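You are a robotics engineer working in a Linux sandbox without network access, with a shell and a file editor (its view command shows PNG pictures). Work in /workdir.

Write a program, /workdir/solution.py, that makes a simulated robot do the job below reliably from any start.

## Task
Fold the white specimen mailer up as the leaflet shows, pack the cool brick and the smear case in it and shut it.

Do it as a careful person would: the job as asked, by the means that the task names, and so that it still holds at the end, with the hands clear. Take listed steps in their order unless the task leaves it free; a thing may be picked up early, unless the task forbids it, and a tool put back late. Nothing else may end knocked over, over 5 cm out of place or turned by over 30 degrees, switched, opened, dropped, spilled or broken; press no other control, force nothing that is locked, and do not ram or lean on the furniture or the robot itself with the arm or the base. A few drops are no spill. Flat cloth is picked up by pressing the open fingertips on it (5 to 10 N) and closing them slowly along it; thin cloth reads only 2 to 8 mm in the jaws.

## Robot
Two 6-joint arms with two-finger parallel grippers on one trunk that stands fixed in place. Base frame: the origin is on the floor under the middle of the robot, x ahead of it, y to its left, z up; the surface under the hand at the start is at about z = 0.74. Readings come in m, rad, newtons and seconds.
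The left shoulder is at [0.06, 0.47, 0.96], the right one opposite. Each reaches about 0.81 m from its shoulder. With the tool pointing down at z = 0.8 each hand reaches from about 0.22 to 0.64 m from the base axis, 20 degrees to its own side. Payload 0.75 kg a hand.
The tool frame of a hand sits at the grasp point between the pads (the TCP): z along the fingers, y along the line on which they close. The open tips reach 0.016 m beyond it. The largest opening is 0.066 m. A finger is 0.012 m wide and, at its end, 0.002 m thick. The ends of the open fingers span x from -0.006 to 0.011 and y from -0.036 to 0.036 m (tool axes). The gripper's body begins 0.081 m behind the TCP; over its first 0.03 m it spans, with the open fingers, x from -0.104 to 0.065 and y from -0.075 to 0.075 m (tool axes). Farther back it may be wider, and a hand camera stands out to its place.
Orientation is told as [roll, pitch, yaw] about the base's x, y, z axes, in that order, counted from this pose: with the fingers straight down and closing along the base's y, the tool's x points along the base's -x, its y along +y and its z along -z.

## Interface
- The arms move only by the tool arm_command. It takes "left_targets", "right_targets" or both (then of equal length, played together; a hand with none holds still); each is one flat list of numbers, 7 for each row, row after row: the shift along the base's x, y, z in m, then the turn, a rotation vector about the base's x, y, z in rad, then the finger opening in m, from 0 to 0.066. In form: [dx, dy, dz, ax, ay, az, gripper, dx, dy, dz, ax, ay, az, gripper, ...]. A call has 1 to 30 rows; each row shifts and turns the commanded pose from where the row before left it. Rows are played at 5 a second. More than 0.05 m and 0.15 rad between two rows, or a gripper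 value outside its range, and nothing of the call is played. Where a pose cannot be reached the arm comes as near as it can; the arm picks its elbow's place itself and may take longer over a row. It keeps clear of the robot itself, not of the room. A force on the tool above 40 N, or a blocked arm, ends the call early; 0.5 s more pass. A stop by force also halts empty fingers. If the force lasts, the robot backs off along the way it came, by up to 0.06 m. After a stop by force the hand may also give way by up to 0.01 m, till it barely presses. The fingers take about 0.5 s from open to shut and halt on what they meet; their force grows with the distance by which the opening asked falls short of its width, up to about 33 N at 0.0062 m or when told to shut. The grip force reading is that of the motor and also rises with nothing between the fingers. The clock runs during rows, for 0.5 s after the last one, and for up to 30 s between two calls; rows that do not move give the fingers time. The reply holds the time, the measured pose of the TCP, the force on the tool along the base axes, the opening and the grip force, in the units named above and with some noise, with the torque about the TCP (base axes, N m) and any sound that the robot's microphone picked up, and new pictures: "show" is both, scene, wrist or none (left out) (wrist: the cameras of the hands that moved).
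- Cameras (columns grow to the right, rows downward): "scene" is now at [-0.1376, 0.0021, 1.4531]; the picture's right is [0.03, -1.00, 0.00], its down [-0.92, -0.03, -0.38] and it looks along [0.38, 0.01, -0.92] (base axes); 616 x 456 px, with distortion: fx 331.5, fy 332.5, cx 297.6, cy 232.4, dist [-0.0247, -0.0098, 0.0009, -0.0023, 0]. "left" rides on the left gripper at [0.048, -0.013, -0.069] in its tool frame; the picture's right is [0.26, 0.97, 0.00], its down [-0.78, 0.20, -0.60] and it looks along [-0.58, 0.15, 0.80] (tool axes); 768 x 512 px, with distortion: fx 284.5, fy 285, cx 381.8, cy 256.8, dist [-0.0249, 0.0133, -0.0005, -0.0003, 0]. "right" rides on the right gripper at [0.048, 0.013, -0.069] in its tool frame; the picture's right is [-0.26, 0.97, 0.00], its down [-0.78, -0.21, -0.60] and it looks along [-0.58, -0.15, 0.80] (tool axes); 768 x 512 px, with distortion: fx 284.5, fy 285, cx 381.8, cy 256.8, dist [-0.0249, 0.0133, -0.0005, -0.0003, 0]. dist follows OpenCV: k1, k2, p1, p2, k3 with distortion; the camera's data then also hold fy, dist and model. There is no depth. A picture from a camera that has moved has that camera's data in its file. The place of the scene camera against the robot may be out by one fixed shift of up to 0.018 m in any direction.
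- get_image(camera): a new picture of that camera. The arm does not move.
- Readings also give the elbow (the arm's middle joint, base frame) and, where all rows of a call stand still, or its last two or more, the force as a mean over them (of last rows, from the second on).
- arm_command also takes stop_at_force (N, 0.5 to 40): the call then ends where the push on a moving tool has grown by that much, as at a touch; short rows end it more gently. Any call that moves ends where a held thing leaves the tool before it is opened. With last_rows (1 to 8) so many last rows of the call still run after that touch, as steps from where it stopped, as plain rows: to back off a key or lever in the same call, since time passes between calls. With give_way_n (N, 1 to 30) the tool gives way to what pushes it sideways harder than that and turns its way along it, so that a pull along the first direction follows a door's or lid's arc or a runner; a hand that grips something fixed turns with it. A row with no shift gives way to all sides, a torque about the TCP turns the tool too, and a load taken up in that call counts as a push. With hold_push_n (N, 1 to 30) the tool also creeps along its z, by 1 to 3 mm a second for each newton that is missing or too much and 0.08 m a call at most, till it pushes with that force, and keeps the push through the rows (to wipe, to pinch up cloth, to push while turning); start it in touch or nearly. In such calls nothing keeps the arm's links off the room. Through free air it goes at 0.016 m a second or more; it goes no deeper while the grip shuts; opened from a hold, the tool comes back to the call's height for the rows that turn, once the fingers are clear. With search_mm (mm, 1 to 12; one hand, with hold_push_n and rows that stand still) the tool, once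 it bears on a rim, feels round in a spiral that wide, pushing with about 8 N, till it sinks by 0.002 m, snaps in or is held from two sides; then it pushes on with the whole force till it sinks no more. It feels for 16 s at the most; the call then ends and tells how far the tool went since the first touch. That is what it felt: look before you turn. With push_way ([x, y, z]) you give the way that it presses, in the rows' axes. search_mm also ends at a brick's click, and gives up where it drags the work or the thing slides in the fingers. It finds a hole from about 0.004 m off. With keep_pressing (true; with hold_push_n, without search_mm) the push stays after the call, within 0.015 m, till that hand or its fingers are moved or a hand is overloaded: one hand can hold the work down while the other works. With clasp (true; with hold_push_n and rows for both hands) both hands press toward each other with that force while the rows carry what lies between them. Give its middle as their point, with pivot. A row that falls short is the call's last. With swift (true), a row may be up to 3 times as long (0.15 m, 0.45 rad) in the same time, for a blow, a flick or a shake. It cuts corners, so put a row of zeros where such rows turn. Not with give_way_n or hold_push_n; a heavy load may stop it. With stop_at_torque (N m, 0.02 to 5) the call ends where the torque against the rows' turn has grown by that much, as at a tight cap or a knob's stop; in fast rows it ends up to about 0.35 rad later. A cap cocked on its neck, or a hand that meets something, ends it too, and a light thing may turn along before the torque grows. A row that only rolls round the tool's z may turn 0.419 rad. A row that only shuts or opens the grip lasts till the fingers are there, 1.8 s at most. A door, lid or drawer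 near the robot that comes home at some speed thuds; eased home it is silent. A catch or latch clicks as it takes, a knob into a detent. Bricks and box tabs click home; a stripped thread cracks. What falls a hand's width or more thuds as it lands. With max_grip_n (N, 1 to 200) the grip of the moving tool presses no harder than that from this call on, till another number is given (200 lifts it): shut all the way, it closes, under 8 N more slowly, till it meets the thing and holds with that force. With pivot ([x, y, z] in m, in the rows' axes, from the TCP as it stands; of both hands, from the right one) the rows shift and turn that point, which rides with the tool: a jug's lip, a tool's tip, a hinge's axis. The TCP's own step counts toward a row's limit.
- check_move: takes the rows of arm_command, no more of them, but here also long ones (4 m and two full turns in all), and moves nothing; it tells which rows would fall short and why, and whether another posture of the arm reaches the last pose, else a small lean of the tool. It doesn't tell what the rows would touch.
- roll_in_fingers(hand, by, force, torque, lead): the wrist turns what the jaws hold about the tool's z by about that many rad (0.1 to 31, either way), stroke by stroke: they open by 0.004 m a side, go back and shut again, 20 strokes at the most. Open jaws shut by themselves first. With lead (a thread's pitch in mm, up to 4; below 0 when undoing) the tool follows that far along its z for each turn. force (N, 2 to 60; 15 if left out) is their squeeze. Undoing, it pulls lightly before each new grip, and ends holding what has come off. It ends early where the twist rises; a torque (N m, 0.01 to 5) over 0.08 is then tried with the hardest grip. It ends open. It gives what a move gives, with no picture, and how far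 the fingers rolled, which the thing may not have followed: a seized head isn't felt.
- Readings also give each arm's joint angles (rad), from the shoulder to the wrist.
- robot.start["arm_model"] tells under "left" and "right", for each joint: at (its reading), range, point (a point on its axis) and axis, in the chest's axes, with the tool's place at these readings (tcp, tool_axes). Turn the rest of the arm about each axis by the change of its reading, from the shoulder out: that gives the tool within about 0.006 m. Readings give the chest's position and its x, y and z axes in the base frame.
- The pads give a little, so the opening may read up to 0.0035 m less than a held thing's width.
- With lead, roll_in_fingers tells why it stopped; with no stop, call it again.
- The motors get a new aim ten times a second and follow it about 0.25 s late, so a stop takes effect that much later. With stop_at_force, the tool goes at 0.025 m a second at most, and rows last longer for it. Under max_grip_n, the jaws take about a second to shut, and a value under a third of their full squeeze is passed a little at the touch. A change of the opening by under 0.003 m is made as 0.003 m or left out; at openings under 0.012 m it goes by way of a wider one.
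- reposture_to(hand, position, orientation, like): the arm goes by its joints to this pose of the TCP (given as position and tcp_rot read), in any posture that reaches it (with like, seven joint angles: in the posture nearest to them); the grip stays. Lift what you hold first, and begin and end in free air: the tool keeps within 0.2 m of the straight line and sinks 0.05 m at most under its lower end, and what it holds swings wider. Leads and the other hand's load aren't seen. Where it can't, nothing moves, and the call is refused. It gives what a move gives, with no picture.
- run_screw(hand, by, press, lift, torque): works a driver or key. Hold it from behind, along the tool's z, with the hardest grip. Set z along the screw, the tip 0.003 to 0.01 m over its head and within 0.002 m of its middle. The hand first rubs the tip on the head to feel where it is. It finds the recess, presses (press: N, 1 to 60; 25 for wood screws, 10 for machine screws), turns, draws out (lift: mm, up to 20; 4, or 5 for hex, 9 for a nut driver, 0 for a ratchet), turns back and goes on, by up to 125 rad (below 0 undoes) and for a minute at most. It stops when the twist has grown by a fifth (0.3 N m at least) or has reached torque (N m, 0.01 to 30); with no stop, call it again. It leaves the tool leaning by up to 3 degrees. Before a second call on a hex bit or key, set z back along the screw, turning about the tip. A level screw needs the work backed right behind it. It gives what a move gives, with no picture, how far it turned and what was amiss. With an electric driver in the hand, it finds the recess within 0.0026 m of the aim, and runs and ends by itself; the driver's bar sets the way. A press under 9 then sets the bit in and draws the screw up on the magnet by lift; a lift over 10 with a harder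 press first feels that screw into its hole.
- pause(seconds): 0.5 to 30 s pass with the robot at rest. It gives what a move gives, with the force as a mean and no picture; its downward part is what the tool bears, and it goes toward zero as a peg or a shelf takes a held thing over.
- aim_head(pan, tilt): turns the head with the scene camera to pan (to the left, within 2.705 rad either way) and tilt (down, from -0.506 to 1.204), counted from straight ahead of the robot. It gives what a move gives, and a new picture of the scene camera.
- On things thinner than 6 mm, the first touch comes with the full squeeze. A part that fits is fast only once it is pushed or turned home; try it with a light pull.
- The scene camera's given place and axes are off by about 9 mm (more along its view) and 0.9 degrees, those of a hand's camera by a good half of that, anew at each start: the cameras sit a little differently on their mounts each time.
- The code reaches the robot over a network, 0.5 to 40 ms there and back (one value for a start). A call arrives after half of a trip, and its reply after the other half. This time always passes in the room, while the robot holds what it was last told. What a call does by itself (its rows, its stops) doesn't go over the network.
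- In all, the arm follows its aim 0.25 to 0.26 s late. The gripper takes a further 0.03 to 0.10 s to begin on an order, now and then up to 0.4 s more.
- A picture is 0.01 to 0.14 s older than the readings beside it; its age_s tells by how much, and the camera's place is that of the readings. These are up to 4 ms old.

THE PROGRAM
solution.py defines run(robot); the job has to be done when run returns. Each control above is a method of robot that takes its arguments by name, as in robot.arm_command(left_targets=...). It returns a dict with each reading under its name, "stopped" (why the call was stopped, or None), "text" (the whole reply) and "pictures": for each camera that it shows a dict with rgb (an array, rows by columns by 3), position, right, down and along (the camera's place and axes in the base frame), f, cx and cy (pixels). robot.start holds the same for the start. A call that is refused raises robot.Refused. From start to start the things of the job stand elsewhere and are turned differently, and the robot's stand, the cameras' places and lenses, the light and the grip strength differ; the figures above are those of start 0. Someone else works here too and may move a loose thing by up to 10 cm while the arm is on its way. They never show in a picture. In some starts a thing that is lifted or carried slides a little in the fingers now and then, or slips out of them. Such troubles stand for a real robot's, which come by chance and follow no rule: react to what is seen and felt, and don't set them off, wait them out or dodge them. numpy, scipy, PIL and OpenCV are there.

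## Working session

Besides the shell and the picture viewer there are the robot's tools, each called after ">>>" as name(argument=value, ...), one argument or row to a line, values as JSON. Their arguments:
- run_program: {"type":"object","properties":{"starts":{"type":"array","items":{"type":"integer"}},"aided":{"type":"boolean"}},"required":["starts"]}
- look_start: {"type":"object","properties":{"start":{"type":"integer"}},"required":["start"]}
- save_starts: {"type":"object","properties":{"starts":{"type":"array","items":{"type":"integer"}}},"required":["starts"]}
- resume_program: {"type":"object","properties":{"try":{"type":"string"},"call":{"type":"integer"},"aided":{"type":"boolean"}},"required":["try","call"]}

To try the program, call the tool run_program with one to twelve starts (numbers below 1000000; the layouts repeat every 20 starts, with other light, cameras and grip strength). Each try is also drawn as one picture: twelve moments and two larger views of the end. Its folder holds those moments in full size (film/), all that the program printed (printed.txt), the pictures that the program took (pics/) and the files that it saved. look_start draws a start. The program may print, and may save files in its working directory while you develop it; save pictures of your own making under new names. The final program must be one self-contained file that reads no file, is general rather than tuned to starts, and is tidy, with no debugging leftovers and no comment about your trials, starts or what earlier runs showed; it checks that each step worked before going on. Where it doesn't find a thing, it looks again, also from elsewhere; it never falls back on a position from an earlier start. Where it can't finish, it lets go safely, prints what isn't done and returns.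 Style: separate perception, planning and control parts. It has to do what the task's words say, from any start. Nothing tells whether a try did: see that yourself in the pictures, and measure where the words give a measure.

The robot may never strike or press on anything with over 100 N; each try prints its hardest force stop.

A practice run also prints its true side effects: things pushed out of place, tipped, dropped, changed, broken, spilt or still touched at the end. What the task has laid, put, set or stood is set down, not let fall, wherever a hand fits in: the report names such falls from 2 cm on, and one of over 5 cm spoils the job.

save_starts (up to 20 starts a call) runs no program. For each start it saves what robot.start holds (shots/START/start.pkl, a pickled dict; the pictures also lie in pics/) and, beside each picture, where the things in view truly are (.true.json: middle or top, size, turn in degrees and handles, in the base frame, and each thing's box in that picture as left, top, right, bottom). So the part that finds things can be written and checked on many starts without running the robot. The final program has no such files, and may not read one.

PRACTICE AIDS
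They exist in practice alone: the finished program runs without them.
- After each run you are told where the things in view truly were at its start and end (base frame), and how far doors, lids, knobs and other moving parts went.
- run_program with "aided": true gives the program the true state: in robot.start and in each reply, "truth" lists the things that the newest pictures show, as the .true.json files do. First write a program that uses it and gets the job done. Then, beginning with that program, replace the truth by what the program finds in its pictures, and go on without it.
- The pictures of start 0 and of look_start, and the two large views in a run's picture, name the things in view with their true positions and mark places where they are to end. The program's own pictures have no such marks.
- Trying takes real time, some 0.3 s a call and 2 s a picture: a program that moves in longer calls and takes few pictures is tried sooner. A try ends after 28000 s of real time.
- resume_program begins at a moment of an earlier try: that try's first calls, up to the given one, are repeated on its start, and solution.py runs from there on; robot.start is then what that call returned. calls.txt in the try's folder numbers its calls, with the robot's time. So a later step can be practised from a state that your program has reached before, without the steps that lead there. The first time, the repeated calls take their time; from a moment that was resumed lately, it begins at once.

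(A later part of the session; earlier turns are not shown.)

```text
truly, at the start (base frame, m): white specimen mailer middle [0.341, -0.029, 0.741], turned -115.0 degrees; cool brick middle [0.514, 0.294, 0.748], turned -173.0 degrees; white specimen mailer inside top [0.344, -0.031, 0.743], turned -115.0 degrees; smear case middle [0.393, -0.319, 0.748], turned 136.0 degrees; white specimen mailer left front ear middle [0.316, 0.115, 0.741], turned to -0.0 degrees (shut 90.0, open 0.0); white specimen mailer left outer wall middle [0.395, 0.086, 0.741], turned to -0.0 degrees (shut 90.0, open 0.0); white specimen mailer left wall top middle [0.409, 0.115, 0.741], turned to 0.0 degrees (shut 90.0, open 0.0); white specimen mailer left inner wall middle [0.423, 0.144, 0.741], turned to 0.0 degrees (shut 90.0, open 0.0); white specimen mailer front wall middle [0.264, 0.007, 0.741], turned to 0.0 degrees (shut 90.0, open 0.0); white specimen mailer left back ear middle [0.468, 0.043, 0.741], turned to 0.0 degrees (shut 90.0, open 0.0); white specimen mailer right wall top middle [0.272, -0.174, 0.741], turned to 0.0 degrees (shut 90.0, open 0.0); white specimen mailer right outer wall middle [0.286, -0.145, 0.741], turned to -0.0 degrees (shut 90.0, open 0.0); white specimen mailer right inner wall middle [0.258, -0.202, 0.741], turned to 0.0 degrees (shut 90.0, open 0.0); white specimen mailer right back ear middle [0.365, -0.174, 0.741], turned to 0.0 degrees (shut 90.0, open 0.0); white specimen mailer back wall middle [0.418, -0.066, 0.741], turned to -0.0 degrees (shut 90.0, open 0.0); white specimen mailer right front ear middle [0.213, -0.101, 0.741], turned to -0.0 degrees (shut 90.0, open 0.0)
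truly, at the end (base frame, m): white specimen mailer middle [0.395, -0.005, 0.741], turned -90.0 degrees; white specimen mailer right wall top middle [0.395, -0.1, 0.799], turned to 91.9 degrees (shut 90.0, open 0.0); white specimen mailer left wall top middle [0.395, 0.09, 0.799], turned to 92.8 degrees (shut 90.0, open 0.0); white specimen mailer left front ear middle [0.362, 0.09, 0.77], turned to 89.5 degrees (shut 90.0, open 0.0); white specimen mailer right outer wall middle [0.395, -0.103, 0.771], turned to 89.5 degrees (shut 90.0, open 0.0); white specimen mailer left outer wall middle [0.394, 0.094, 0.771], turned to 89.5 degrees (shut 90.0, open 0.0); white specimen mailer right inner wall middle [0.395, -0.096, 0.771], turned to 87.4 degrees (shut 90.0, open 0.0); white specimen mailer right lid wing middle [0.396, -0.091, 0.776], turned to 90.7 degrees (shut 90.0, open 0.0); white specimen mailer left inner wall middle [0.395, 0.087, 0.771], turned to 86.5 degrees (shut 90.0, open 0.0); white specimen mailer left lid wing middle [0.395, 0.082, 0.776], turned to 91.8 degrees (shut 90.0, open 0.0)
truly, parts that move: white specimen mailer left front ear turns from 90 (shut) to 0 (open) degrees: -0 at the start, -26 to 152.7 on the way, 89.5 at the end; white specimen mailer left outer wall turns from 90 (shut) to 0 (open) degrees: -0 at the start, -2.8 to 90.5 on the way, 89.5 at the end; white specimen mailer left wall top turns from 90 (shut) to 0 (open) degrees: 0 at the start, -0.4 to 99.7 on the way, 92.8 at the end; white specimen mailer left inner wall turns from 90 (shut) to 0 (open) degrees: 0 at the start, 0 to 107.2 on the way, 86.5 at the end; white specimen mailer front wall turns from 90 (shut) to 0 (open) degrees: 0 at the start, 0 to 147.6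 on the way, 89.1 at the end; white specimen mailer left back ear turns from 90 (shut) to 0 (open) degrees: 0 at the start, -70.1 to 154 on the way, 89.5 at the end; white specimen mailer right wall top turns from 90 (shut) to 0 (open) degrees: 0 at the start, 0 to 99.1 on the way, 91.9 at the end; white specimen mailer right outer wall turns from 90 (shut) to 0 (open) degrees: -0 at the start, -0 to 90.4 on the way, 89.5 at the end
Setback while trying to set the cool brick aside: the left hand finds no grip on the cool brick
Setback while trying to set the cool brick aside: the left hand finds no grip on the cool brick
Setback while trying to set the cool brick aside: the left hand finds no grip on the cool brick
Setback while trying to set the cool brick aside: the left hand finds no grip on the cool brick
Setback while trying to set the cool brick aside: the left hand finds no grip on the cool brick
Setback while trying to set the cool brick aside: the left hand finds no grip on the cool brick
Setback while trying to set the cool brick aside: the cool brick is not in the jaws
The mailer is folded, packed and shut.

start 516: the program ran to its end; ended at 1513 s after 628 calls; force stops 0; side effects: none; picture: runs/131_start516/film.png
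truly, at the start (base frame, m): white specimen mailer middle [0.357, -0.165, 0.741], turned -99.0 degrees; cool brick middle [0.434, 0.214, 0.748], turned -1.0 degrees; white specimen mailer inside top [0.361, -0.166, 0.743], turned -99.0 degrees; smear case middle [0.419, -0.454, 0.748], turned 26.0 degrees; white specimen mailer left wall top middle [0.381, -0.007, 0.741], turned to 0.0 degrees (shut 90.0, open 0.0); white specimen mailer left inner wall middle [0.386, 0.024, 0.741], turned to 0.0 degrees (shut 90.0, open 0.0); white specimen mailer left outer wall middle [0.376, -0.039, 0.741], turned to -0.0 degrees (shut 90.0, open 0.0); white specimen mailer left front ear middle [0.292, -0.034, 0.741], turned to -0.0 degrees (shut 90.0, open 0.0); white specimen mailer right back ear middle [0.422, -0.297, 0.741], turned to 0.0 degrees (shut 90.0, open 0.0); white specimen mailer left back ear middle [0.458, -0.06, 0.741], turned to 0.0 degrees (shut 90.0, open 0.0); white specimen mailer right inner wall middle [0.329, -0.355, 0.741], turned to 0.0 degrees (shut 90.0, open 0.0); white specimen mailer right wall top middle [0.333, -0.324, 0.741], turned to 0.0 degrees (shut 90.0, open 0.0); white specimen mailer right lid wing middle [0.509, -0.298, 0.741], turned to 0.0 degrees (shut 90.0, open 0.0); white specimen mailer right outer wall middle [0.338, -0.292, 0.741], turned to -0.0 degrees (shut 90.0, open 0.0); white specimen mailer front wall middle [0.273, -0.153, 0.741], turned to 0.0 degrees (shut 90.0, open 0.0); white specimen mailer back wall middle [0.442, -0.178, 0.741], turned to -0.0 degrees (shut 90.0, open 0.0)
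truly, at the end (base frame, m): white specimen mailer middle [0.401, 0.002, 0.741], turned -90.0 degrees; white specimen mailer left wall top middle [0.4, 0.097, 0.799], turned to 92.5 degrees (shut 90.0, open 0.0); white specimen mailer right wall top middle [0.401, -0.093, 0.799], turned to 91.4 degrees (shut 90.0, open 0.0); white specimen mailer left front ear middle [0.368, 0.097, 0.77], turned to 89.5 degrees (shut 90.0, open 0.0); white specimen mailer left outer wall middle [0.4, 0.1, 0.771], turned to 89.5 degrees (shut 90.0, open 0.0); white specimen mailer left inner wall middle [0.4, 0.093, 0.771], turned to 86.8 degrees (shut 90.0, open 0.0); white specimen mailer right outer wall middle [0.401, -0.097, 0.771], turned to 89.5 degrees (shut 90.0, open 0.0); white specimen mailer left lid wing middle [0.401, 0.088, 0.776], turned to 93.1 degrees (shut 90.0, open 0.0); white specimen mailer right inner wall middle [0.401, -0.089, 0.771], turned to 87.9 degrees (shut 90.0, open 0.0); white specimen mailer right lid wing middle [0.401, -0.084, 0.776], turned to 92.0 degrees (shut 90.0, open 0.0)
truly, parts that move: white specimen mailer left wall top turns from 90 (shut) to 0 (open) degrees: 0 at the start, -0.4 to 99.4 on the way, 92.5 at the end; white specimen mailer left inner wall turns from 90 (shut) to 0 (open) degrees: 0 at the start, 0 to 109.1 on the way, 86.8 at the end; white specimen mailer left outer wall turns from 90 (shut) to 0 (open) degrees: -0 at the start, -3.2 to 90.5 on the way, 89.5 at the end; white specimen mailer left front ear turns from 90 (shut) to 0 (open) degrees: -0 at the start, -28.6 to 151.6 on the way, 89.5 at the end; white specimen mailer right back ear turns from 90 (shut) to 0 (open) degrees: 0 at the start, -51.3 to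 152.2 on the way, 89.5 at the end; white specimen mailer left back ear turns from 90 (shut) to 0 (open) degrees: 0 at the start, -51.3 to 154.2 on the way, 89.5 at the end; white specimen mailer right inner wall turns from 90 (shut) to 0 (open) degrees: 0 at the start, 0 to 108.8 on the way, 87.9 at the end; white specimen mailer right wall top turns from 90 (shut) to 0 (open) degrees: 0 at the start, 0 to 98.3 on the way, 91.4 at the end
Setback while trying to pack the smear case: the smear case is not in the jaws
The mailer is folded, packed and shut.

start 517: the program ran to its end; ended at 1425 s after 597 calls; force stops 0; side effects: none; picture: runs/131_start517/film.png
truly, at the start (base frame, m): white specimen mailer middle [0.294, -0.061, 0.741], turned -69.0 degrees; cool brick middle [0.379, 0.278, 0.748], turned -39.0 degrees; white specimen mailer inside top [0.298, -0.06, 0.743], turned -69.0 degrees; smear case middle [0.309, -0.39, 0.748], turned -35.0 degrees; white specimen mailer left back ear middle [0.33, 0.081, 0.741], turned to 0.0 degrees (shut 90.0, open 0.0); white specimen mailer left lid wing middle [0.415, 0.1, 0.741], turned to 0.0 degrees (shut 90.0, open 0.0); white specimen mailer left outer wall middle [0.249, 0.058, 0.741], turned to -0.0 degrees (shut 90.0, open 0.0); white specimen mailer left wall top middle [0.237, 0.088, 0.741], turned to 0.0 degrees (shut 90.0, open 0.0); white specimen mailer back wall middle [0.374, -0.031, 0.741], turned to -0.0 degrees (shut 90.0, open 0.0); white specimen mailer left inner wall middle [0.226, 0.118, 0.741], turned to 0.0 degrees (shut 90.0, open 0.0); white specimen mailer lid middle [0.452, -0.001, 0.741], turned to -0.0 degrees (shut 90.0, open 0.0); white specimen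 mailer right inner wall middle [0.362, -0.24, 0.741], turned to 0.0 degrees (shut 90.0, open 0.0); white specimen mailer right wall top middle [0.35, -0.211, 0.741], turned to 0.0 degrees (shut 90.0, open 0.0); white specimen mailer right outer wall middle [0.339, -0.18, 0.741], turned to -0.0 degrees (shut 90.0, open 0.0); white specimen mailer tuck flap middle [0.527, 0.027, 0.741], turned to -0.0 degrees (shut 90.0, open 0.0); white specimen mailer right front ear middle [0.258, -0.203, 0.741], turned to -0.0 degrees (shut 90.0, open 0.0)
truly, at the end (base frame, m): white specimen mailer middle [0.394, 0.0, 0.741], turned -91.0 degrees; white specimen mailer right wall top middle [0.392, -0.095, 0.799], turned to 91.5 degrees (shut 90.0, open 0.0); white specimen mailer left wall top middle [0.396, 0.096, 0.799], turned to 92.0 degrees (shut 90.0, open 0.0); white specimen mailer right outer wall middle [0.392, -0.098, 0.771], turned to 89.5 degrees (shut 90.0, open 0.0); white specimen mailer left front ear middle [0.364, 0.096, 0.77], turned to 89.5 degrees (shut 90.0, open 0.0); white specimen mailer right inner wall middle [0.392, -0.091, 0.771], turned to 87.8 degrees (shut 90.0, open 0.0); white specimen mailer right lid wing middle [0.393, -0.086, 0.776], turned to 91.9 degrees (shut 90.0, open 0.0); white specimen mailer left outer wall middle [0.396, 0.099, 0.771], turned to 89.5 degrees (shut 90.0, open 0.0); white specimen mailer left inner wall middle [0.396, 0.092, 0.771], turned to 87.3 degrees (shut 90.0, open 0.0); white specimen mailer left lid wing middle [0.396, 0.086, 0.776], turned to 92.9 degrees (shut 90.0, open 0.0)
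truly, parts that move: white specimen mailer left back ear turns from 90 (shut) to 0 (open) degrees: 0 at the start, -67.5 to 153.6 on the way, 89.5 at the end; white specimen mailer left lid wing turns from 90 (shut) to 0 (open) degrees: 0 at the start, 0 to 157.2 on the way, 92.9 at the end; white specimen mailer left outer wall turns from 90 (shut) to 0 (open) degrees: -0 at the start, -4.3 to 90.5 on the way, 89.5 at the end; white specimen mailer left wall top turns from 90 (shut) to 0 (open) degrees: 0 at the start, -0.3 to 99.9 on the way, 92 at the end; white specimen mailer back wall turns from 90 (shut) to 0 (open) degrees: -0 at the start, -0 to 91.3 on the way, 91.3 at the end; white specimen mailer left inner wall turns from 90 (shut) to 0 (open) degrees: 0 at the start, 0 to 106.2 on the way, 87.3 at the end; white specimen mailer lid turns from 90 (shut) to 0 (open) degrees: -0 at the start, -55.4 to 91.1 on the way, 91.1 at the end; white specimen mailer right inner wall turns from 90 (shut) to 0 (open) degrees: 0 at the start, 0 to 109.7 on the way, 87.8 at the end
The mailer is folded, packed and shut.

start 518: the program ran to its end; ended at 1387 s after 585 calls; force stops 0; side effects: none; picture: runs/131_start518/film.png
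truly, at the start (base frame, m): white specimen mailer middle [0.352, 0.012, 0.741], turned -95.0 degrees; cool brick middle [0.354, 0.312, 0.748], turned -92.0 degrees; white specimen mailer inside top [0.356, 0.012, 0.743], turned -95.0 degrees; smear case middle [0.352, -0.381, 0.748], turned -63.0 degrees; white specimen mailer right wall top middle [0.338, -0.147, 0.741], turned to 0.0 degrees (shut 90.0, open 0.0); white specimen mailer right outer wall middle [0.341, -0.115, 0.741], turned to -0.0 degrees (shut 90.0, open 0.0); white specimen mailer right inner wall middle [0.335, -0.179, 0.741], turned to 0.0 degrees (shut 90.0, open 0.0); white specimen mailer right front ear middle [0.258, -0.099, 0.741], turned to -0.0 degrees (shut 90.0, open 0.0); white specimen mailer right back ear middle [0.426, -0.114, 0.741], turned to 0.0 degrees (shut 90.0, open 0.0); white specimen mailer front wall middle [0.268, 0.02, 0.741], turned to 0.0 degrees (shut 90.0, open 0.0); white specimen mailer back wall middle [0.438, 0.005, 0.741], turned to -0.0 degrees (shut 90.0, open 0.0); white specimen mailer right lid wing middle [0.512, -0.111, 0.741], turned to 0.0 degrees (shut 90.0, open 0.0); white specimen mailer left wall top middle [0.367, 0.172, 0.741], turned to 0.0 degrees (shut 90.0, open 0.0); white specimen mailer left front ear middle [0.279, 0.139, 0.741], turned to -0.0 degrees (shut 90.0, open 0.0); white specimen mailer left outer wall middle [0.364, 0.139, 0.741], turned to -0.0 degrees (shut 90.0, open 0.0); white specimen mailer left inner wall middle [0.37, 0.203, 0.741], turned to 0.0 degrees (shut 90.0, open 0.0)
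truly, at the end (base frame, m): white specimen mailer middle [0.398, -0.004, 0.741], turned -91.0 degrees; white specimen mailer right wall top middle [0.396, -0.099, 0.799], turned to 91.4 degrees (shut 90.0, open 0.0); white specimen mailer left wall top middle [0.4, 0.091, 0.799], turned to 91.7 degrees (shut 90.0, open 0.0); white specimen mailer left front ear middle [0.368, 0.092, 0.77], turned to 89.5 degrees (shut 90.0, open 0.0); white specimen mailer right outer wall middle [0.396, -0.103, 0.771], turned to 89.5 degrees (shut 90.0, open 0.0); white specimen mailer left outer wall middle [0.4, 0.095, 0.771], turned to 89.5 degrees (shut 90.0, open 0.0); white specimen mailer right inner wall middle [0.396, -0.095, 0.771], turned to 87.9 degrees (shut 90.0, open 0.0); white specimen mailer right lid wing middle [0.397, -0.09, 0.776], turned to 92.1 degrees (shut 90.0, open 0.0); white specimen mailer left inner wall middle [0.4, 0.087, 0.771], turned to 87.6 degrees (shut 90.0, open 0.0); white specimen mailer left lid wing middle [0.4, 0.082, 0.776], turned to 92.4 degrees (shut 90.0, open 0.0)
truly, parts that move: white specimen mailer right wall top turns from 90 (shut) to 0 (open) degrees: 0 at the start, 0 to 99.5 on the way, 91.4 at the end; white specimen mailer right outer wall turns from 90 (shut) to 0 (open) degrees: -0 at the start, -0 to 90.5 on the way, 89.5 at the end; white specimen mailer right inner wall turns from 90 (shut) to 0 (open) degrees: 0 at the start, 0 to 109.2 on the way, 87.9 at the end; white specimen mailer right front ear turns from 90 (shut) to 0 (open) degrees: -0 at the start, -27.5 to 153.3 on the way, 89.5 at the end; white specimen mailer right back ear turns from 90 (shut) to 0 (open) degrees: 0 at the start, -67.2 to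 153.2 on the way, 89.5 at the end; white specimen mailer front wall turns from 90 (shut) to 0 (open) degrees: 0 at the start, 0 to 148.1 on the way, 89.2 at the end; white specimen mailer back wall turns from 90 (shut) to 0 (open) degrees: -0 at the start, -0 to 91.3 on the way, 91.2 at the end; white specimen mailer right lid wing turns from 90 (shut) to 0 (open) degrees: 0 at the start, -5.5 to 159 on the way, 92.1 at the end
The mailer is folded, packed and shut.

start 519: the program ran to its end; ended at 1515 s after 636 calls; force stops 0; side effects: none; picture: runs/131_start519/film.png
truly, at the start (base frame, m): white specimen mailer middle [0.337, 0.028, 0.741], turned -74.0 degrees; cool brick middle [0.399, 0.341, 0.748], turned -61.0 degrees; white specimen mailer inside top [0.341, 0.03, 0.743], turned -74.0 degrees; smear case middle [0.315, -0.299, 0.748], turned -8.0 degrees; white specimen mailer left back ear middle [0.384, 0.167, 0.741], turned to 0.0 degrees (shut 90.0, open 0.0); white specimen mailer left wall top middle [0.292, 0.182, 0.741], turned to 0.0 degrees (shut 90.0, open 0.0); white specimen mailer left outer wall middle [0.301, 0.151, 0.741], turned to -0.0 degrees (shut 90.0, open 0.0); white specimen mailer left inner wall middle [0.283, 0.212, 0.741], turned to 0.0 degrees (shut 90.0, open 0.0); white specimen mailer left lid wing middle [0.47, 0.18, 0.741], turned to 0.0 degrees (shut 90.0, open 0.0); white specimen mailer back wall middle [0.419, 0.052, 0.741], turned to -0.0 degrees (shut 90.0, open 0.0); white specimen mailer left front ear middle [0.223, 0.12, 0.741], turned to -0.0 degrees (shut 90.0, open 0.0); white specimen mailer lid middle [0.5, 0.076, 0.741], turned to -0.0 degrees (shut 90.0, open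 0.0); white specimen mailer right outer wall middle [0.373, -0.094, 0.741], turned to -0.0 degrees (shut 90.0, open 0.0); white specimen mailer right front ear middle [0.29, -0.11, 0.741], turned to -0.0 degrees (shut 90.0, open 0.0); white specimen mailer right wall top middle [0.382, -0.125, 0.741], turned to 0.0 degrees (shut 90.0, open 0.0); white specimen mailer right inner wall middle [0.391, -0.156, 0.741], turned to 0.0 degrees (shut 90.0, open 0.0)
truly, at the end (base frame, m): white specimen mailer middle [0.395, 0.002, 0.741], turned -89.0 degrees; white specimen mailer left wall top middle [0.394, 0.098, 0.799], turned to 91.8 degrees (shut 90.0, open 0.0); white specimen mailer right wall top middle [0.396, -0.093, 0.799], turned to 91.6 degrees (shut 90.0, open 0.0); white specimen mailer left front ear middle [0.362, 0.097, 0.77], turned to 89.5 degrees (shut 90.0, open 0.0); white specimen mailer left outer wall middle [0.393, 0.101, 0.771], turned to 89.5 degrees (shut 90.0, open 0.0); white specimen mailer left inner wall middle [0.394, 0.094, 0.771], turned to 87.5 degrees (shut 90.0, open 0.0); white specimen mailer left lid wing middle [0.394, 0.088, 0.776], turned to 93.8 degrees (shut 90.0, open 0.0); white specimen mailer right outer wall middle [0.396, -0.096, 0.771], turned to 89.5 degrees (shut 90.0, open 0.0); white specimen mailer right inner wall middle [0.396, -0.089, 0.771], turned to 87.7 degrees (shut 90.0, open 0.0); white specimen mailer right lid wing middle [0.396, -0.084, 0.776], turned to 92.7 degrees (shut 90.0, open 0.0)
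truly, parts that move: white specimen mailer left back ear turns from 90 (shut) to 0 (open) degrees: 0 at the start, -52.8 to 152.3 on the way, 89.5 at the end; white specimen mailer left wall top turns from 90 (shut) to 0 (open) degrees: 0 at the start, -0.4 to 99.6 on the way, 91.8 at the end; white specimen mailer left outer wall turns from 90 (shut) to 0 (open) degrees: -0 at the start, -3.3 to 90.5 on the way, 89.5 at the end; white specimen mailer left inner wall turns from 90 (shut) to 0 (open) degrees: 0 at the start, 0 to 106.5 on the way, 87.5 at the end; white specimen mailer left lid wing turns from 90 (shut) to 0 (open) degrees: 0 at the start, 0 to 158.9 on the way, 93.8 at the end; white specimen mailer back wall turns from 90 (shut) to 0 (open) degrees: -0 at the start, -0 to 91.3 on the way, 91.3 at the end; white specimen mailer left front ear turns from 90 (shut) to 0 (open) degrees: -0 at the start, -27.5 to 150.7 on the way, 89.5 at the end; white specimen mailer lid turns from 90 (shut) to 0 (open) degrees: -0 at the start, -53.9 to 91.1 on the way, 91.1 at the end
The mailer is folded, packed and shut.
```

```bash
cd /workdir && cmp solution.py snaps/solution_131.py; sed -n 1,443p src/f_fold.py
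```

```text
# ======================================================================================
# The folds
# ======================================================================================

PRYING_PLACE = (0.305, 0.02, np.radians(-15))
FOLDING_PLACE = (0.405, 0.0, 0.0)
CLOSING_PLACE = (0.39, 0.0, 0.0)
WALLS = ("front", "back", "lid")


class Folder(Workbench):
    """One attempt at each fold. Card keeps about 0.6 of a bend, so all creases are bent far beyond square."""

    presses = 0    # on the side wall that was last rolled in

    # ---- moving the mailer ----

    def inspect(self, *creases):
        """Stands back and measures; again if the mailer is found far from where it was thought to be."""
        for _ in range(3):
            expected = self.mailer.pose
            try:
                self.stand_back(*HANDS)
            except Setback:
                self.withdraw()
                with suppress(Setback):
                    self.park()
                    self.stand_back(*HANDS)
            with suppress(Setback):
                self.measure(*creases)
                if self.mailer.pose.near(expected, 0.04, 0.25):
                    return
        raise Unfinished("keep the mailer in view")

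    def bring_to(self, place, distance=9 * MM, angle=0.06):
        goal = table_pose(*place, self.mailer.pose.p[2])
        for _ in range(4):
            if self.mailer.pose.near(goal, distance, angle):
                return
            if self.angles["left outer"] < 10:
                self.drag(goal)
            else:
                self.carry(goal)
            self.inspect()

    def drag(self, goal):
        """Drags the mailer with a fingertip of each hand."""
        start = self.mailer.pose
        spots = {hand: easiest(self.room(hand, but=self.mailer), [start, goal], dragging_poses(hand, self.angles), 0.0)
                 for hand in HANDS}
        if None in spots.values():
            raise Setback("the mailer lies out of reach")
        for hand in HANDS:
            self.move(hand, (start @ spots[hand]).shifted(mm(0, 0, 25)), 0.0)
        self.confirm_place()
        rises = self.land({hand: start @ spots[hand] for hand in HANDS}, 7)
        spots = {hand: spot.shifted((0, 0, rises[hand])) for hand, spot in spots.items()}
        pulls = {hand: 3 * unit((goal @ spot).p - (start @ spot).p) for hand, spot in spots.items()}
        self.rig.follow({hand: [start.toward(goal, share) @ spots[hand] for share in (0.02, 0.33, 0.66, 1, 1)] for hand in HANDS},
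                        step=5 * MM, pushes={hand: [pulls[hand] + (0, 0, -7)] * 4 + [(0, 0, -4)] for hand in HANDS})
        self.mailer.pose = goal
        self.lift_off(*HANDS)

    def carry(self, goal):
        """Slides the mailer by its finished right wall."""
        grip = self.pinch_wall("right")
        self.rig.follow({"right": [self.mailer.pose.toward(goal, share) @ grip for share in (0.5, 1)]}, step=4 * MM)
        self.mailer.pose = goal
        self.let_go_wall("right")

    # ---- front and back walls ----

    def crease_back(self):
        """Gets the lid off the table, then bends the back wall up by the lid's right wing.

        The lid is measured while the base is held down: a slightly creased blank can rock over onto its lid.
        """
        self.bring_to(PRYING_PLACE)
        self.hold("left", -8, 10, attitude(-5, 22, 90), force=11)
        for _ in range(6):
            self.stand_back("right")
            self.measure("back", "lid")
            if (panel_poses(self.angles)["right wing"] @ mm(170, -136, 0))[2] > 9 * MM:
                break
            self.pry_lid()
        else:
            raise Setback("the lid stays on the table")
        self.scoop_wing()
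        self.lead("right", [wing_pinch(back, 6, twist) for back, twist in ((45, 10), (55, 25), (65, 30), (78, 30))], 6)
        self.angles.update(back=40, lid=6)
        self.wait(8)
        self.lead("right", [wing_pinch(60, 6, 10), wing_pinch(45, 6)], 6)
        self.leave_wing()
        self.lift_off("left")

    def pry_lid(self):
        """Buckles the lid up by pushing on the rim of its right wing, so that the wing stays off the table."""
        R, spot, outward = attitude(8, -22, 70), mm(211, -108, 0), rot_z(-0.34)[:, 0]
        corner = lowest_corner(R, OPEN, (1, 0, 0))

        def rim(back):
            return panel_poses({"back": back, "lid": min(0.8 * back, 10 + 0.2 * back)})["lid"] @ spot

        beside = placed(spot + 6 * MM * outward, R, corner)
        self.move("right", self.mailer.pose @ beside.shifted(mm(0, 0, 30)), OPEN)
        rise = self.land({"right": self.mailer.pose @ beside}, 3)["right"]

        def follow_rim(knots, step, weight=0):
            self.lead_braced("right", [placed(rim(back) + (0, 0, rise), R, corner) for back, _ in knots], step,
                             [force * unit(mm(56.5, -40, 0) - rim(back)) - (0, 0, weight) for back, force in knots])

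        follow_rim([(0, 8)] * 2, 2, 3.5)
        follow_rim([(3, 8), (6, 8), (10, 8), (15, 7), (20, 6), (26, 5), (32, 4), (38, 3)], 6)
        self.note("pried")
        self.wait(4)
        follow_rim([(30, 1), (22, 0), (14, 0)], 8)
        self.slide("right", *(mm((0, 0, 0), (22, -8, 0), (25, -45, 0)) @ self.mailer.pose.R.T))
        self.angles.update(back=10, lid=2)

    def scoop_wing(self):
        """Scoops the raised wing up with the lower finger and pinches it."""
        def tip(v, z):
            return placed(mm(178, v, z), attitude(0, -58, 0), mm(3.5, -33, 16.5))

        self.move("right", self.mailer.pose @ tip(-175, 25), OPEN)
        self.lead("right", [tip(-165, 9), tip(-150, 4.5)], 5, free=True)
        self.lead("right", [tip(-123, 4.5)], 5)
        scoop = [(5, 12, 5, 17, 25, 66), (12, 15, 8, 20, 15, 66), (20, 18, 10, 25, 8, 66), (26, 18, 10, 30, 0, 26),
                 (32, 16, 8, 30, 0, 8)]
        self.lead("right", [wing_pinch(back, lid, 0, wing, 0, depth, ramp, width * MM)
                            for back, lid, wing, depth, ramp, width in scoop], 5, openings=[row[-1] * MM for row in scoop])
        self.pinch("right")

    def reach_wing(self):
        """Brings the open right hand beside the lid's right wing; gives the pose that has the wing between the jaws."""
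        back, lid = self.angles["back"], self.angles["lid"]
        around = wing_pinch(back, lid, ramp=np.interp(back + lid, (45, 65), (25, 0)), opening=0.0)
        self.move("right", self.mailer.pose @ around.shifted(mm(0, -55, 0)), 0.06)
        return around

    def pinch_wing(self, around):
        back, lid = self.angles["back"], self.angles["lid"]
        self.lead("right", [around], 8, free=True)
        self.lead("right", [wing_pinch(max(back, 52), lid, opening=0.0)], 6, openings=[0.012])
        self.pinch("right")

    def leave_wing(self):
        self.rig.grip({"right": 0.062})
        self.slide("right", *(mm((0, -45, 0), (-30, -70, 40)) @ self.mailer.pose.R.T))

    def hold_flap(self, harder):
        self.hold("left", 0, 175, attitude(0, 28, 90), OPEN, 17 + harder / 2)

    def crease_front(self):
        """Holds the front wall on the table and tips the rest of the mailer up, which creases that wall."""
        self.bring_to(FOLDING_PLACE)
        around = self.reach_wing()
        self.hold("left", -78, -20, attitude(-22, 10, -90))
        self.pinch_wing(around)
        self.lead("right", [wing_pinch(44, 6, twist, front=front)
                            for front, twist in ((10, 5), (20, 5), (35, 10), (45, 10), (53, 12), (63, 12))], 8)
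        self.note("tipped")
        self.wait(12)
        self.lead("right", [wing_pinch(44, 6, front=front) for front in (55, 45, 35)], 8)
        self.lift_off("left")
        self.angles["front"] = 38
        self.move("left", rpy_pose((0.30, 0.30, 0.98), 0, 0, -1.2))
        self.lead("right", [wing_pinch(back, 6, front=front) for front, back in ((25, 44), (12, 46), (0, 49))], 8)
        self.angles.update(front=32, back=42)
        self.leave_wing()

    def press_home(self, hand, pose, push):
        """Presses till the hand has sunk to the pose, since card gives way slowly, and lets the crease take."""
        for harder in np.arange(1.0, 2.3, 0.12):
            self.lead(hand, [pose], 2, [harder * np.array(push)])
            self.wait(1.5)
            if self.trail(hand)[2] < 1.5 * MM:
                break
        self.note("home", harder)
        self.lead(hand, [pose], 2, [0.6 * harder * np.array(push)])
        self.wait(8)

    def fold_back(self, further):
        """Presses the back wall far over with the upright lid."""
        self.bring_to(FOLDING_PLACE)
        around = self.reach_wing()
        self.hold_flap(further)
        self.pinch_wing(around)
        self.lead("right", [wing_pinch(*row) for row in ((70, 6, 5), (100, 6, 16), (120, -2, 28))
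                            if row[0] > min(self.angles["back"], 110)], 7)
        self.check_pinch("right")
        self.angles.update({"back": 87, "lid": -29, "left back ear": -26, "right back ear": -26})
        knots = [(127, -17, 20, 12), (134, -35, 10, 9), (141, -50, 5, 7)]
        self.lead("right", [wing_pinch(*row[:3]) for row in knots], 3, [(0, 0, -row[3]) for row in knots])
        self.press_home("right", wing_pinch(156 + further / 2, -55, 11 + further / 2), (0, 0, -8))
        self.lead("right", [wing_pinch(*row) for row in ((135, -47), (110, -38))], 8)
        self.leave_wing()
        self.lift_off("left")

    def fold_front(self, further):
        """Pushes the front wall far over."""
        self.bring_to(FOLDING_PLACE)
        self.hold_flap(further)
        start = self.angles["front"]
        first = front_push(start, -16, 0.056)
        self.move("right", self.mailer.pose @ first.shifted(mm(-8, 0, 25)), 0.056)
        self.lead("right", [first.shifted(mm(-8, 0, 0)), first.shifted(mm(-2, 0, 0))], 6, free=True)
        knots = [(angle, -18, 0.056, 4, angle) for angle in (36, 50, 65, 80, 95) if angle > start]
        knots += [(110, -22, 0.05, 4, 115), (125, -25, 0.04, 5, 135), (138, -28, 0.035, 8, 152)]
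        self.lead("right", [front_push(*row[:3]) for row in knots], 5,
                  [force * rot_y(np.radians(way))[:, 2] for *_, force, way in knots], [row[2] for row in knots])
        self.angles.update({"front": 88, "left front ear": -13, "right front ear": -13})
        self.press_home("right", front_push(150 + further, -28, 0.035), (2.6, 0, -9.7))
        self.lead("right", [front_push(*row, 0.035) for row in ((125, -25), (110, -22), (95, -20), (75, -20))], 10)
        self.slide("right", mm(0, 0, 40))
        self.lift_off("left")

    def square_walls(self, further):
        """Nudges the walls upright again: folding the ears in leaves them leaning out."""
        self.bring_to(FOLDING_PLACE, 13 * MM, 0.08)
        self.hold_flap(further)
        if self.angles["front"] < 87:
            first = front_push(self.angles["front"] - 5, -12, 0.05)
            self.move("right", self.mailer.pose @ first.shifted(mm(-5, 0, 25)), 0.05)
            self.lead("right", [first.shifted(mm(-5, 0, 0))], 6, free=True)
            self.lead("right", [front_push(93 + further, -12, 0.05)], 3, [(1.5, 0, 0)])
            self.lead("right", [first, first.shifted(mm(0, 0, 30))], 8, free=True)
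            self.angles["front"] = 89
        if self.angles["back"] < 87:
            lid = self.angles["lid"]
            self.lead("right", [self.reach_wing()], 8, free=True)
            self.lead("right", [wing_pinch(94 + further, lid + 12, opening=0.06)], 4)
            self.lead("right", [wing_pinch(90, lid, opening=0.0)], 8, free=True)
            self.angles["back"] = 88
            self.leave_wing()
        self.lift_off("left")

    # ---- ears ----

    # Where the fingertip touches an ear, and rows of: the ear's angle, the hand's lean toward u and outward, its yaw.
    EAR_SWEEPS = {
        "back": ((78, 139), [(-38, 12, 54, 90), (-10, 3, 48, 90), (25, -6, 42, 90), (50, -14, 26, 85), (75, -24, 12, 80),
                             (100, -31, 5, 85), (130, -33, 3, 90), (156, -33, 3, 90)]),
        "front": ((-80, 140), [(-38, 2, 45, 90), (30, 0, 45, 90), (70, 0, 38, 90), (100, 0, 22, 90), (130, 0, 8, 90),
                               (159, 0, 3, 90)]),
    }

    def fold_ears(self, hand, further):
        self.bring_to(FOLDING_PLACE)
        other, s = OTHER[hand], -SIDE[hand]
        self.hold(other, 0, 120 * s, attitude(0, 28 * s, 90 * s), OPEN, 16)
        for wall in ("back", "front"):
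            if self.angles[f"{hand} {wall} ear"] < 85:
                self.fold_ear(hand, wall, further)
        self.lift_off(other)

    def fold_ear(self, hand, wall, further):
        """Sweeps an ear far in with a fingertip."""
        s, ear = SIDE[hand], f"{hand} {wall} ear"
        (u, v), knots = self.EAR_SWEEPS[wall]

        def touch(angle, lean_u, lean_v, yaw):
            return against({**self.angles, wall: 87, ear: angle}, ear, (u, s * v), attitude(lean_u, s * lean_v, -s * yaw))

        deepest, *last = knots[-1]
        path = [touch(*row) for row in between(knots, 3)[:-1] if row[0] > self.angles[ear] - 36]
        self.move(hand, self.mailer.pose @ path[0] @ Pose(mm(0, 0, -40)), 0.0)
        self.lead(hand, path[:1], 8, free=True)
        self.lead(hand, path[1:] + [touch(deepest + further, *last)], 5)
        self.angles[ear] = 90
        self.wait(10)
        self.lead(hand, [touch(135, *last), touch(110, *last), touch(110, *last) @ Pose(mm(0, 0, -50))], 10, free=True)

    # ---- side walls ----

    def hold_base(self, hand):
        self.bring_to(FOLDING_PLACE, 13 * MM, 0.08)
        s = SIDE[hand]
        self.hold(hand, -16, 37 * s, attitude(0, 19 * s, 90 * s))

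    def pry_flap(self, hand):
        """Buckles a side flap up by pushing on its end, so that the end stays off the table."""
        s, inner = SIDE[hand], f"{hand} inner"
        out, R = np.array([0, s, 0.0]), attitude(0, 18 * s, 0)

        def rim(outer, rest):
            return under_edge(flap_angles(hand, outer, rest / 2, rest / 2), inner, (0, s * 220.4), R, 0.04, out)

        def push(outer, rest):
            return 7 * unit(s * mm(0, 98, 0) - rim(outer, rest) @ lowest_corner(R, 0.04, out))

        self.hold_base(OTHER[hand])
        beside = self.mailer.pose @ rim(0, 0).shifted(7 * MM * out)
        self.move(hand, beside.shifted(mm(0, 0, 20)), 0.04)
        level = (0, 0, self.land({hand: beside}, 3)[hand])
        self.lead_braced(hand, [rim(0, 0).shifted(level)] * 3, 2, [(0, -7 * s, -2)])
        arc = ((2, 3), (4, 9), (6, 16), (5, 24), (3, 32), (1, 40), (0, 48))
        self.lead_braced(hand, [rim(*row).shifted(level) for row in arc], 3, [push(*row) for row in arc])
        self.angles.update(flap_angles(hand, 0, 8, 10))
        self.wait(3)
        self.note("pried")
        self.lead_braced(hand, [rim(*arc[-1])] * 2, 6, [(0, 0, 0)])
        self.slide(hand, self.mailer.pose.R @ (0.03 * out))
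        self.lift_off(OTHER[hand])

    def raise_flap(self, hand):
        """Slips a finger under the flap's end and lifts the outer wall up against the ears."""
        s, inner = SIDE[hand], f"{hand} inner"
        out, R = np.array([0, s, 0.0]), attitude(0, 42 * s, 0)

        def tip(v, z):
            return placed(mm(0, s * v, z), R, lowest_corner(R, 0.04, out))

        def touch(*angles):
            return against(flap_angles(hand, *angles), inner, (-5, s * 208), R, 0.04, out)

        self.hold_base(OTHER[hand])
        self.move(hand, self.mailer.pose @ tip(240, 25), 0.04)
        self.lead(hand, [tip(231, 9), tip(228, 4)], 4, free=True)
        self.lead(hand, [tip(205, 4)], 3, [-2 * out])
        self.lead(hand, [touch(*row) for row in ((5, 18, 6), (20, 20, 8), (40, 21, 9), (55, 21, 9), (70, 21, 9), (85, 21, 9),
                                                 (90, 26, 12), (90, 36, 15))], 7)
        self.angles.update(flap_angles(hand, 48, 14, 16))
        self.wait(5)
        self.lead(hand, [touch(*row) for row in ((85, 24, 7), (60, 22, 5), (35, 18, 3))], 12, free=True)
        self.draw_back(hand, 0.03)
        self.lift_off(OTHER[hand])

    def is_rolled(self, hand):
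        return self.angles[f"{hand} outer"] > 82 and (self.has_clicked() or self.angles[f"{hand} inner"] > 85)

    def is_latched(self, hand):
        return self.is_rolled(hand) and self.presses > (0 if self.has_clicked() else 2)

    def advance_flap(self, hand):
        """Does what a side flap needs next, by how it is seen to stand."""
        end = panel_poses(self.angles)[f"{hand} inner"] @ (0, SIDE[hand] * INNER_END, 0)
        if self.is_rolled(hand):
            self.latch_flap(hand)
        elif self.angles[f"{hand} outer"] > 25:
            self.close_side(hand)
        elif end[2] > 7 * MM:
            self.raise_flap(hand)
        else:
            self.pry_flap(hand)

    def close_side(self, hand):
        """Rolls a raised flap in over the ears, which stand too high for that on a wall that leans out."""
        self.presses = 0
        self.rig.sounds.clear()
        if self.angles["left outer"] < 10 and (self.angles["front"] < 85 or self.angles["back"] < 83):
            self.square_walls(0)
            self.inspect(*WALLS)
        self.hold_base(OTHER[hand])
        self.roll_flap(hand)
        self.hook_flap(hand)

    def roll_flap(self, hand):
        """Rolls the inner wall over and down with one finger while the other backs the outer wall.

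        On the way the finger presses the wall's narrow top square, which would else lift the tabs off their slots.
        """
        s, outer, inner = SIDE[hand], f"{hand} outer", f"{hand} inner"
        inward = np.array([0, -s, 0.0])

        def touch(*row):
            R = attitude(-18, s * row[3], 0)
            return against(flap_angles(hand, *row[:3]), inner, (-12, s * 208), R, 0.056, inward)

        def astride(v, z, outside, lean=0):
            R = attitude(np.interp(lean, (10, 25), (-18, -10)), s * lean, 0)
            opening = (outside - v) * MM / np.cos(np.radians(lean))
            return placed(mm(-12, s * v, z), R, lowest_corner(R, opening, inward)), opening

        def roll(knots):
            poses, openings = zip(*[astride(*row[:4]) for row in knots])
            self.lead(hand, poses, 2, [push * inward - (0, 0, weight) for *_, weight, push in knots], openings)

        if self.angles[inner] < 40:
            path = [touch(*row) for row in ((35, 18, 3, 15), (60, 24, 8, 15), (88, 25, 9, 15), (90, 38, 15, 15),
                                            (90, 55, 15, 15), (90, 70, 15, 15))]
            self.move(hand, self.mailer.pose @ path[0].shifted(mm(0, 0, 25)), 0.056)
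            self.lead(hand, path[:1], 8, free=True)
            self.lead(hand, path[1:], 6)
            self.note("level")
        else:
            pose, opening = astride(50, 64, 101, 18)
            pose = panel_poses({outer: 90})[outer].inverse() @ pose
            walls = [panel_poses({outer: angle})[outer] for angle in np.linspace(min(self.angles[outer], 80) - 8, 90, 5)]
            self.move(hand, self.mailer.pose @ walls[0] @ pose @ Pose(mm(0, 0, -45)), opening)
            self.lead(hand, [walls[0] @ pose], 6)
            self.note("astride")
            self.lead(hand, [wall @ pose for wall in walls], 4, [0.6 * k * wall.R[:, 2] for k, wall in enumerate(walls)])
            self.note("upright")
        roll([(48, 63, 100.6, 15, 1, 0), (66, 63, 100, 38, 2, 1), (80, 61, 100, 60, 3, 3), (80, 56, 100, 60, 10, 3),
              (80, 54, 104, 60, 16, 2)])
        self.angles.update(flap_angles(hand, 52, 45, 55))
        self.wait(5)
        self.note("squared")
        roll([(80, 52, 102, 54, 12, 1), (79, 44, 101, 35, 8, 1), (79, 32, 101, 22, 4, 0)])
        self.wait(3)
        self.note("half")
        roll([(77, 18, 101, 10, 2, 0), (76, 14, 101, 0, 2, 0), (87, 12, 100, 0, 0, 0)])
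        self.angles.update(flap_angles(hand, 90, 81, 99))
        self.note("down")

    def has_clicked(self):
        return self.rig.sounds.count("click") >= 2

    def hook_flap(self, hand):
        """Grips the double wall and rocks the hand inward, which shears the inner wall's tabs down into their slots."""
        self.lead(hand, [wall_grip(hand, 33)], 6, openings=[0.016], free=True)
        self.rig.grip({hand: 0.0}, max_grip_n=20)
        self.note("gripped")
        self.lift_off(OTHER[hand])
        self.stand_back(OTHER[hand])
        for _ in range(4):
            self.rig.grip({hand: 0.0}, max_grip_n=30)
            self.lead(hand, [wall_grip(hand, 33, rock) for rock in (0, 12, 24)], 2, [(0, 0, -10)])
            self.note("rocked")
            self.relax(hand)
            if self.has_clicked():
                break
            self.rig.grip({hand: self.rig.arms[hand].width + 5 * MM})
            self.lead(hand, [wall_grip(hand, 33)], 4, openings=[0.014], free=True)
        self.rig.grip({hand: 0.03}, max_grip_n=200)
        self.lead(hand, [wall_grip(hand, 45), wall_grip(hand, 85)], 10, openings=[0.036], free=True)

    def latch_flap(self, hand):
        """Presses on the inner wall's top till both tabs have clicked."""
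        self.bear_on_wall(hand, 0, 80, 62)
        self.presses += 1
        for force in (14, 17, 20, 23, 26):
            self.note("pressed")
            if self.rig.arms[hand].force[2] > 27 or (force > 20 and self.has_clicked()):
                break
            self.rig.follow({hand: [self.rig.goal(hand)] * 3}, pushes={hand: np.outer((2, 1, 0), (0, 0, 1)) - (0, 0, force)})
        self.leave_wall(hand)

    # ---- packing ----
```

```bash
cd /workdir && ls runs/131_start514/pics | grep png | tail -32 | tr '\n' ' '; echo; ls runs/131_start513/pics | grep right.png | tr '\n' ' '; echo; ls runs/131_start515/pics | grep png | sed -n 17,75p | tr '\n' ' '; python3 - <<'E'
import cv2,glob,numpy as np
d='/workdir/runs/131_start514/pics/'
fs=[sorted(glob.glob(d+f'*_{c}.png'))[-1] for c in ('scene','left','right')]
a=cv2.resize(cv2.imread(fs[0])[140:290,200:420],(660,450),interpolation=cv2.INTER_CUBIC)
b=[cv2.resize(cv2.imread(f)[0:330,150:634][::-1,::-1],(660,450),interpolation=cv2.INTER_CUBIC) for f in fs[1:]]
cv2.imwrite('/tmp/a.png',np.hstack([a]+b))
E
```

```text
163_scene.png 187_scene.png 188_left.png 189_right.png 192_scene.png 200_scene.png 201_left.png 202_right.png 204_scene.png 220_scene.png 221_left.png 222_right.png 225_scene.png 245_scene.png 246_left.png 247_right.png 249_scene.png 262_scene.png 263_left.png 264_right.png 266_scene.png 279_scene.png 280_left.png 281_right.png 283_scene.png 296_scene.png 297_left.png 298_right.png 300_scene.png 313_scene.png 314_left.png 315_right.png 
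000_right.png 035_right.png 039_right.png 042_right.png 046_right.png 049_right.png 053_right.png 056_right.png 081_right.png 095_right.png 1043_right.png 1088_right.png 1100_right.png 111_right.png 1144_right.png 125_right.png 131_right.png 144_right.png 157_right.png 169_right.png 189_right.png 204_right.png 228_right.png 257_right.png 269_right.png 289_right.png 314_right.png 337_right.png 358_right.png 376_right.png 394_right.png 442_right.png 454_right.png 501_right.png 513_right.png 558_right.png 604_right.png 616_right.png 661_right.png 681_right.png 727_right.png 739_right.png 784_right.png 796_right.png 841_right.png 887_right.png 899_right.png 943_right.png 987_right.png 999_right.png 
051_right.png 055_right.png 058_right.png 061_scene.png 062_scene.png 063_scene.png 066_left.png 070_left.png 074_left.png 078_left.png 082_left.png 086_left.png 090_left.png 094_left.png 098_left.png 102_left.png 105_left.png 109_left.png 112_left.png 116_left.png 119_left.png 123_left.png 126_left.png 130_left.png 133_left.png 137_left.png 140_left.png 144_left.png 147_left.png 151_left.png 154_left.png 158_left.png 161_left.png 165_left.png 168_left.png 172_left.png 175_left.png 178_left.png 182_left.png 185_left.png 188_left.png 192_left.png 195_left.png 198_left.png 202_left.png 205_left.png 208_left.png 212_left.png 215_left.png 218_left.png 222_left.png 228_scene.png 230_left.png 241_left.png 244_right.png 256_right.png 260_scene.png 268_scene.png 269_left.png 
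```

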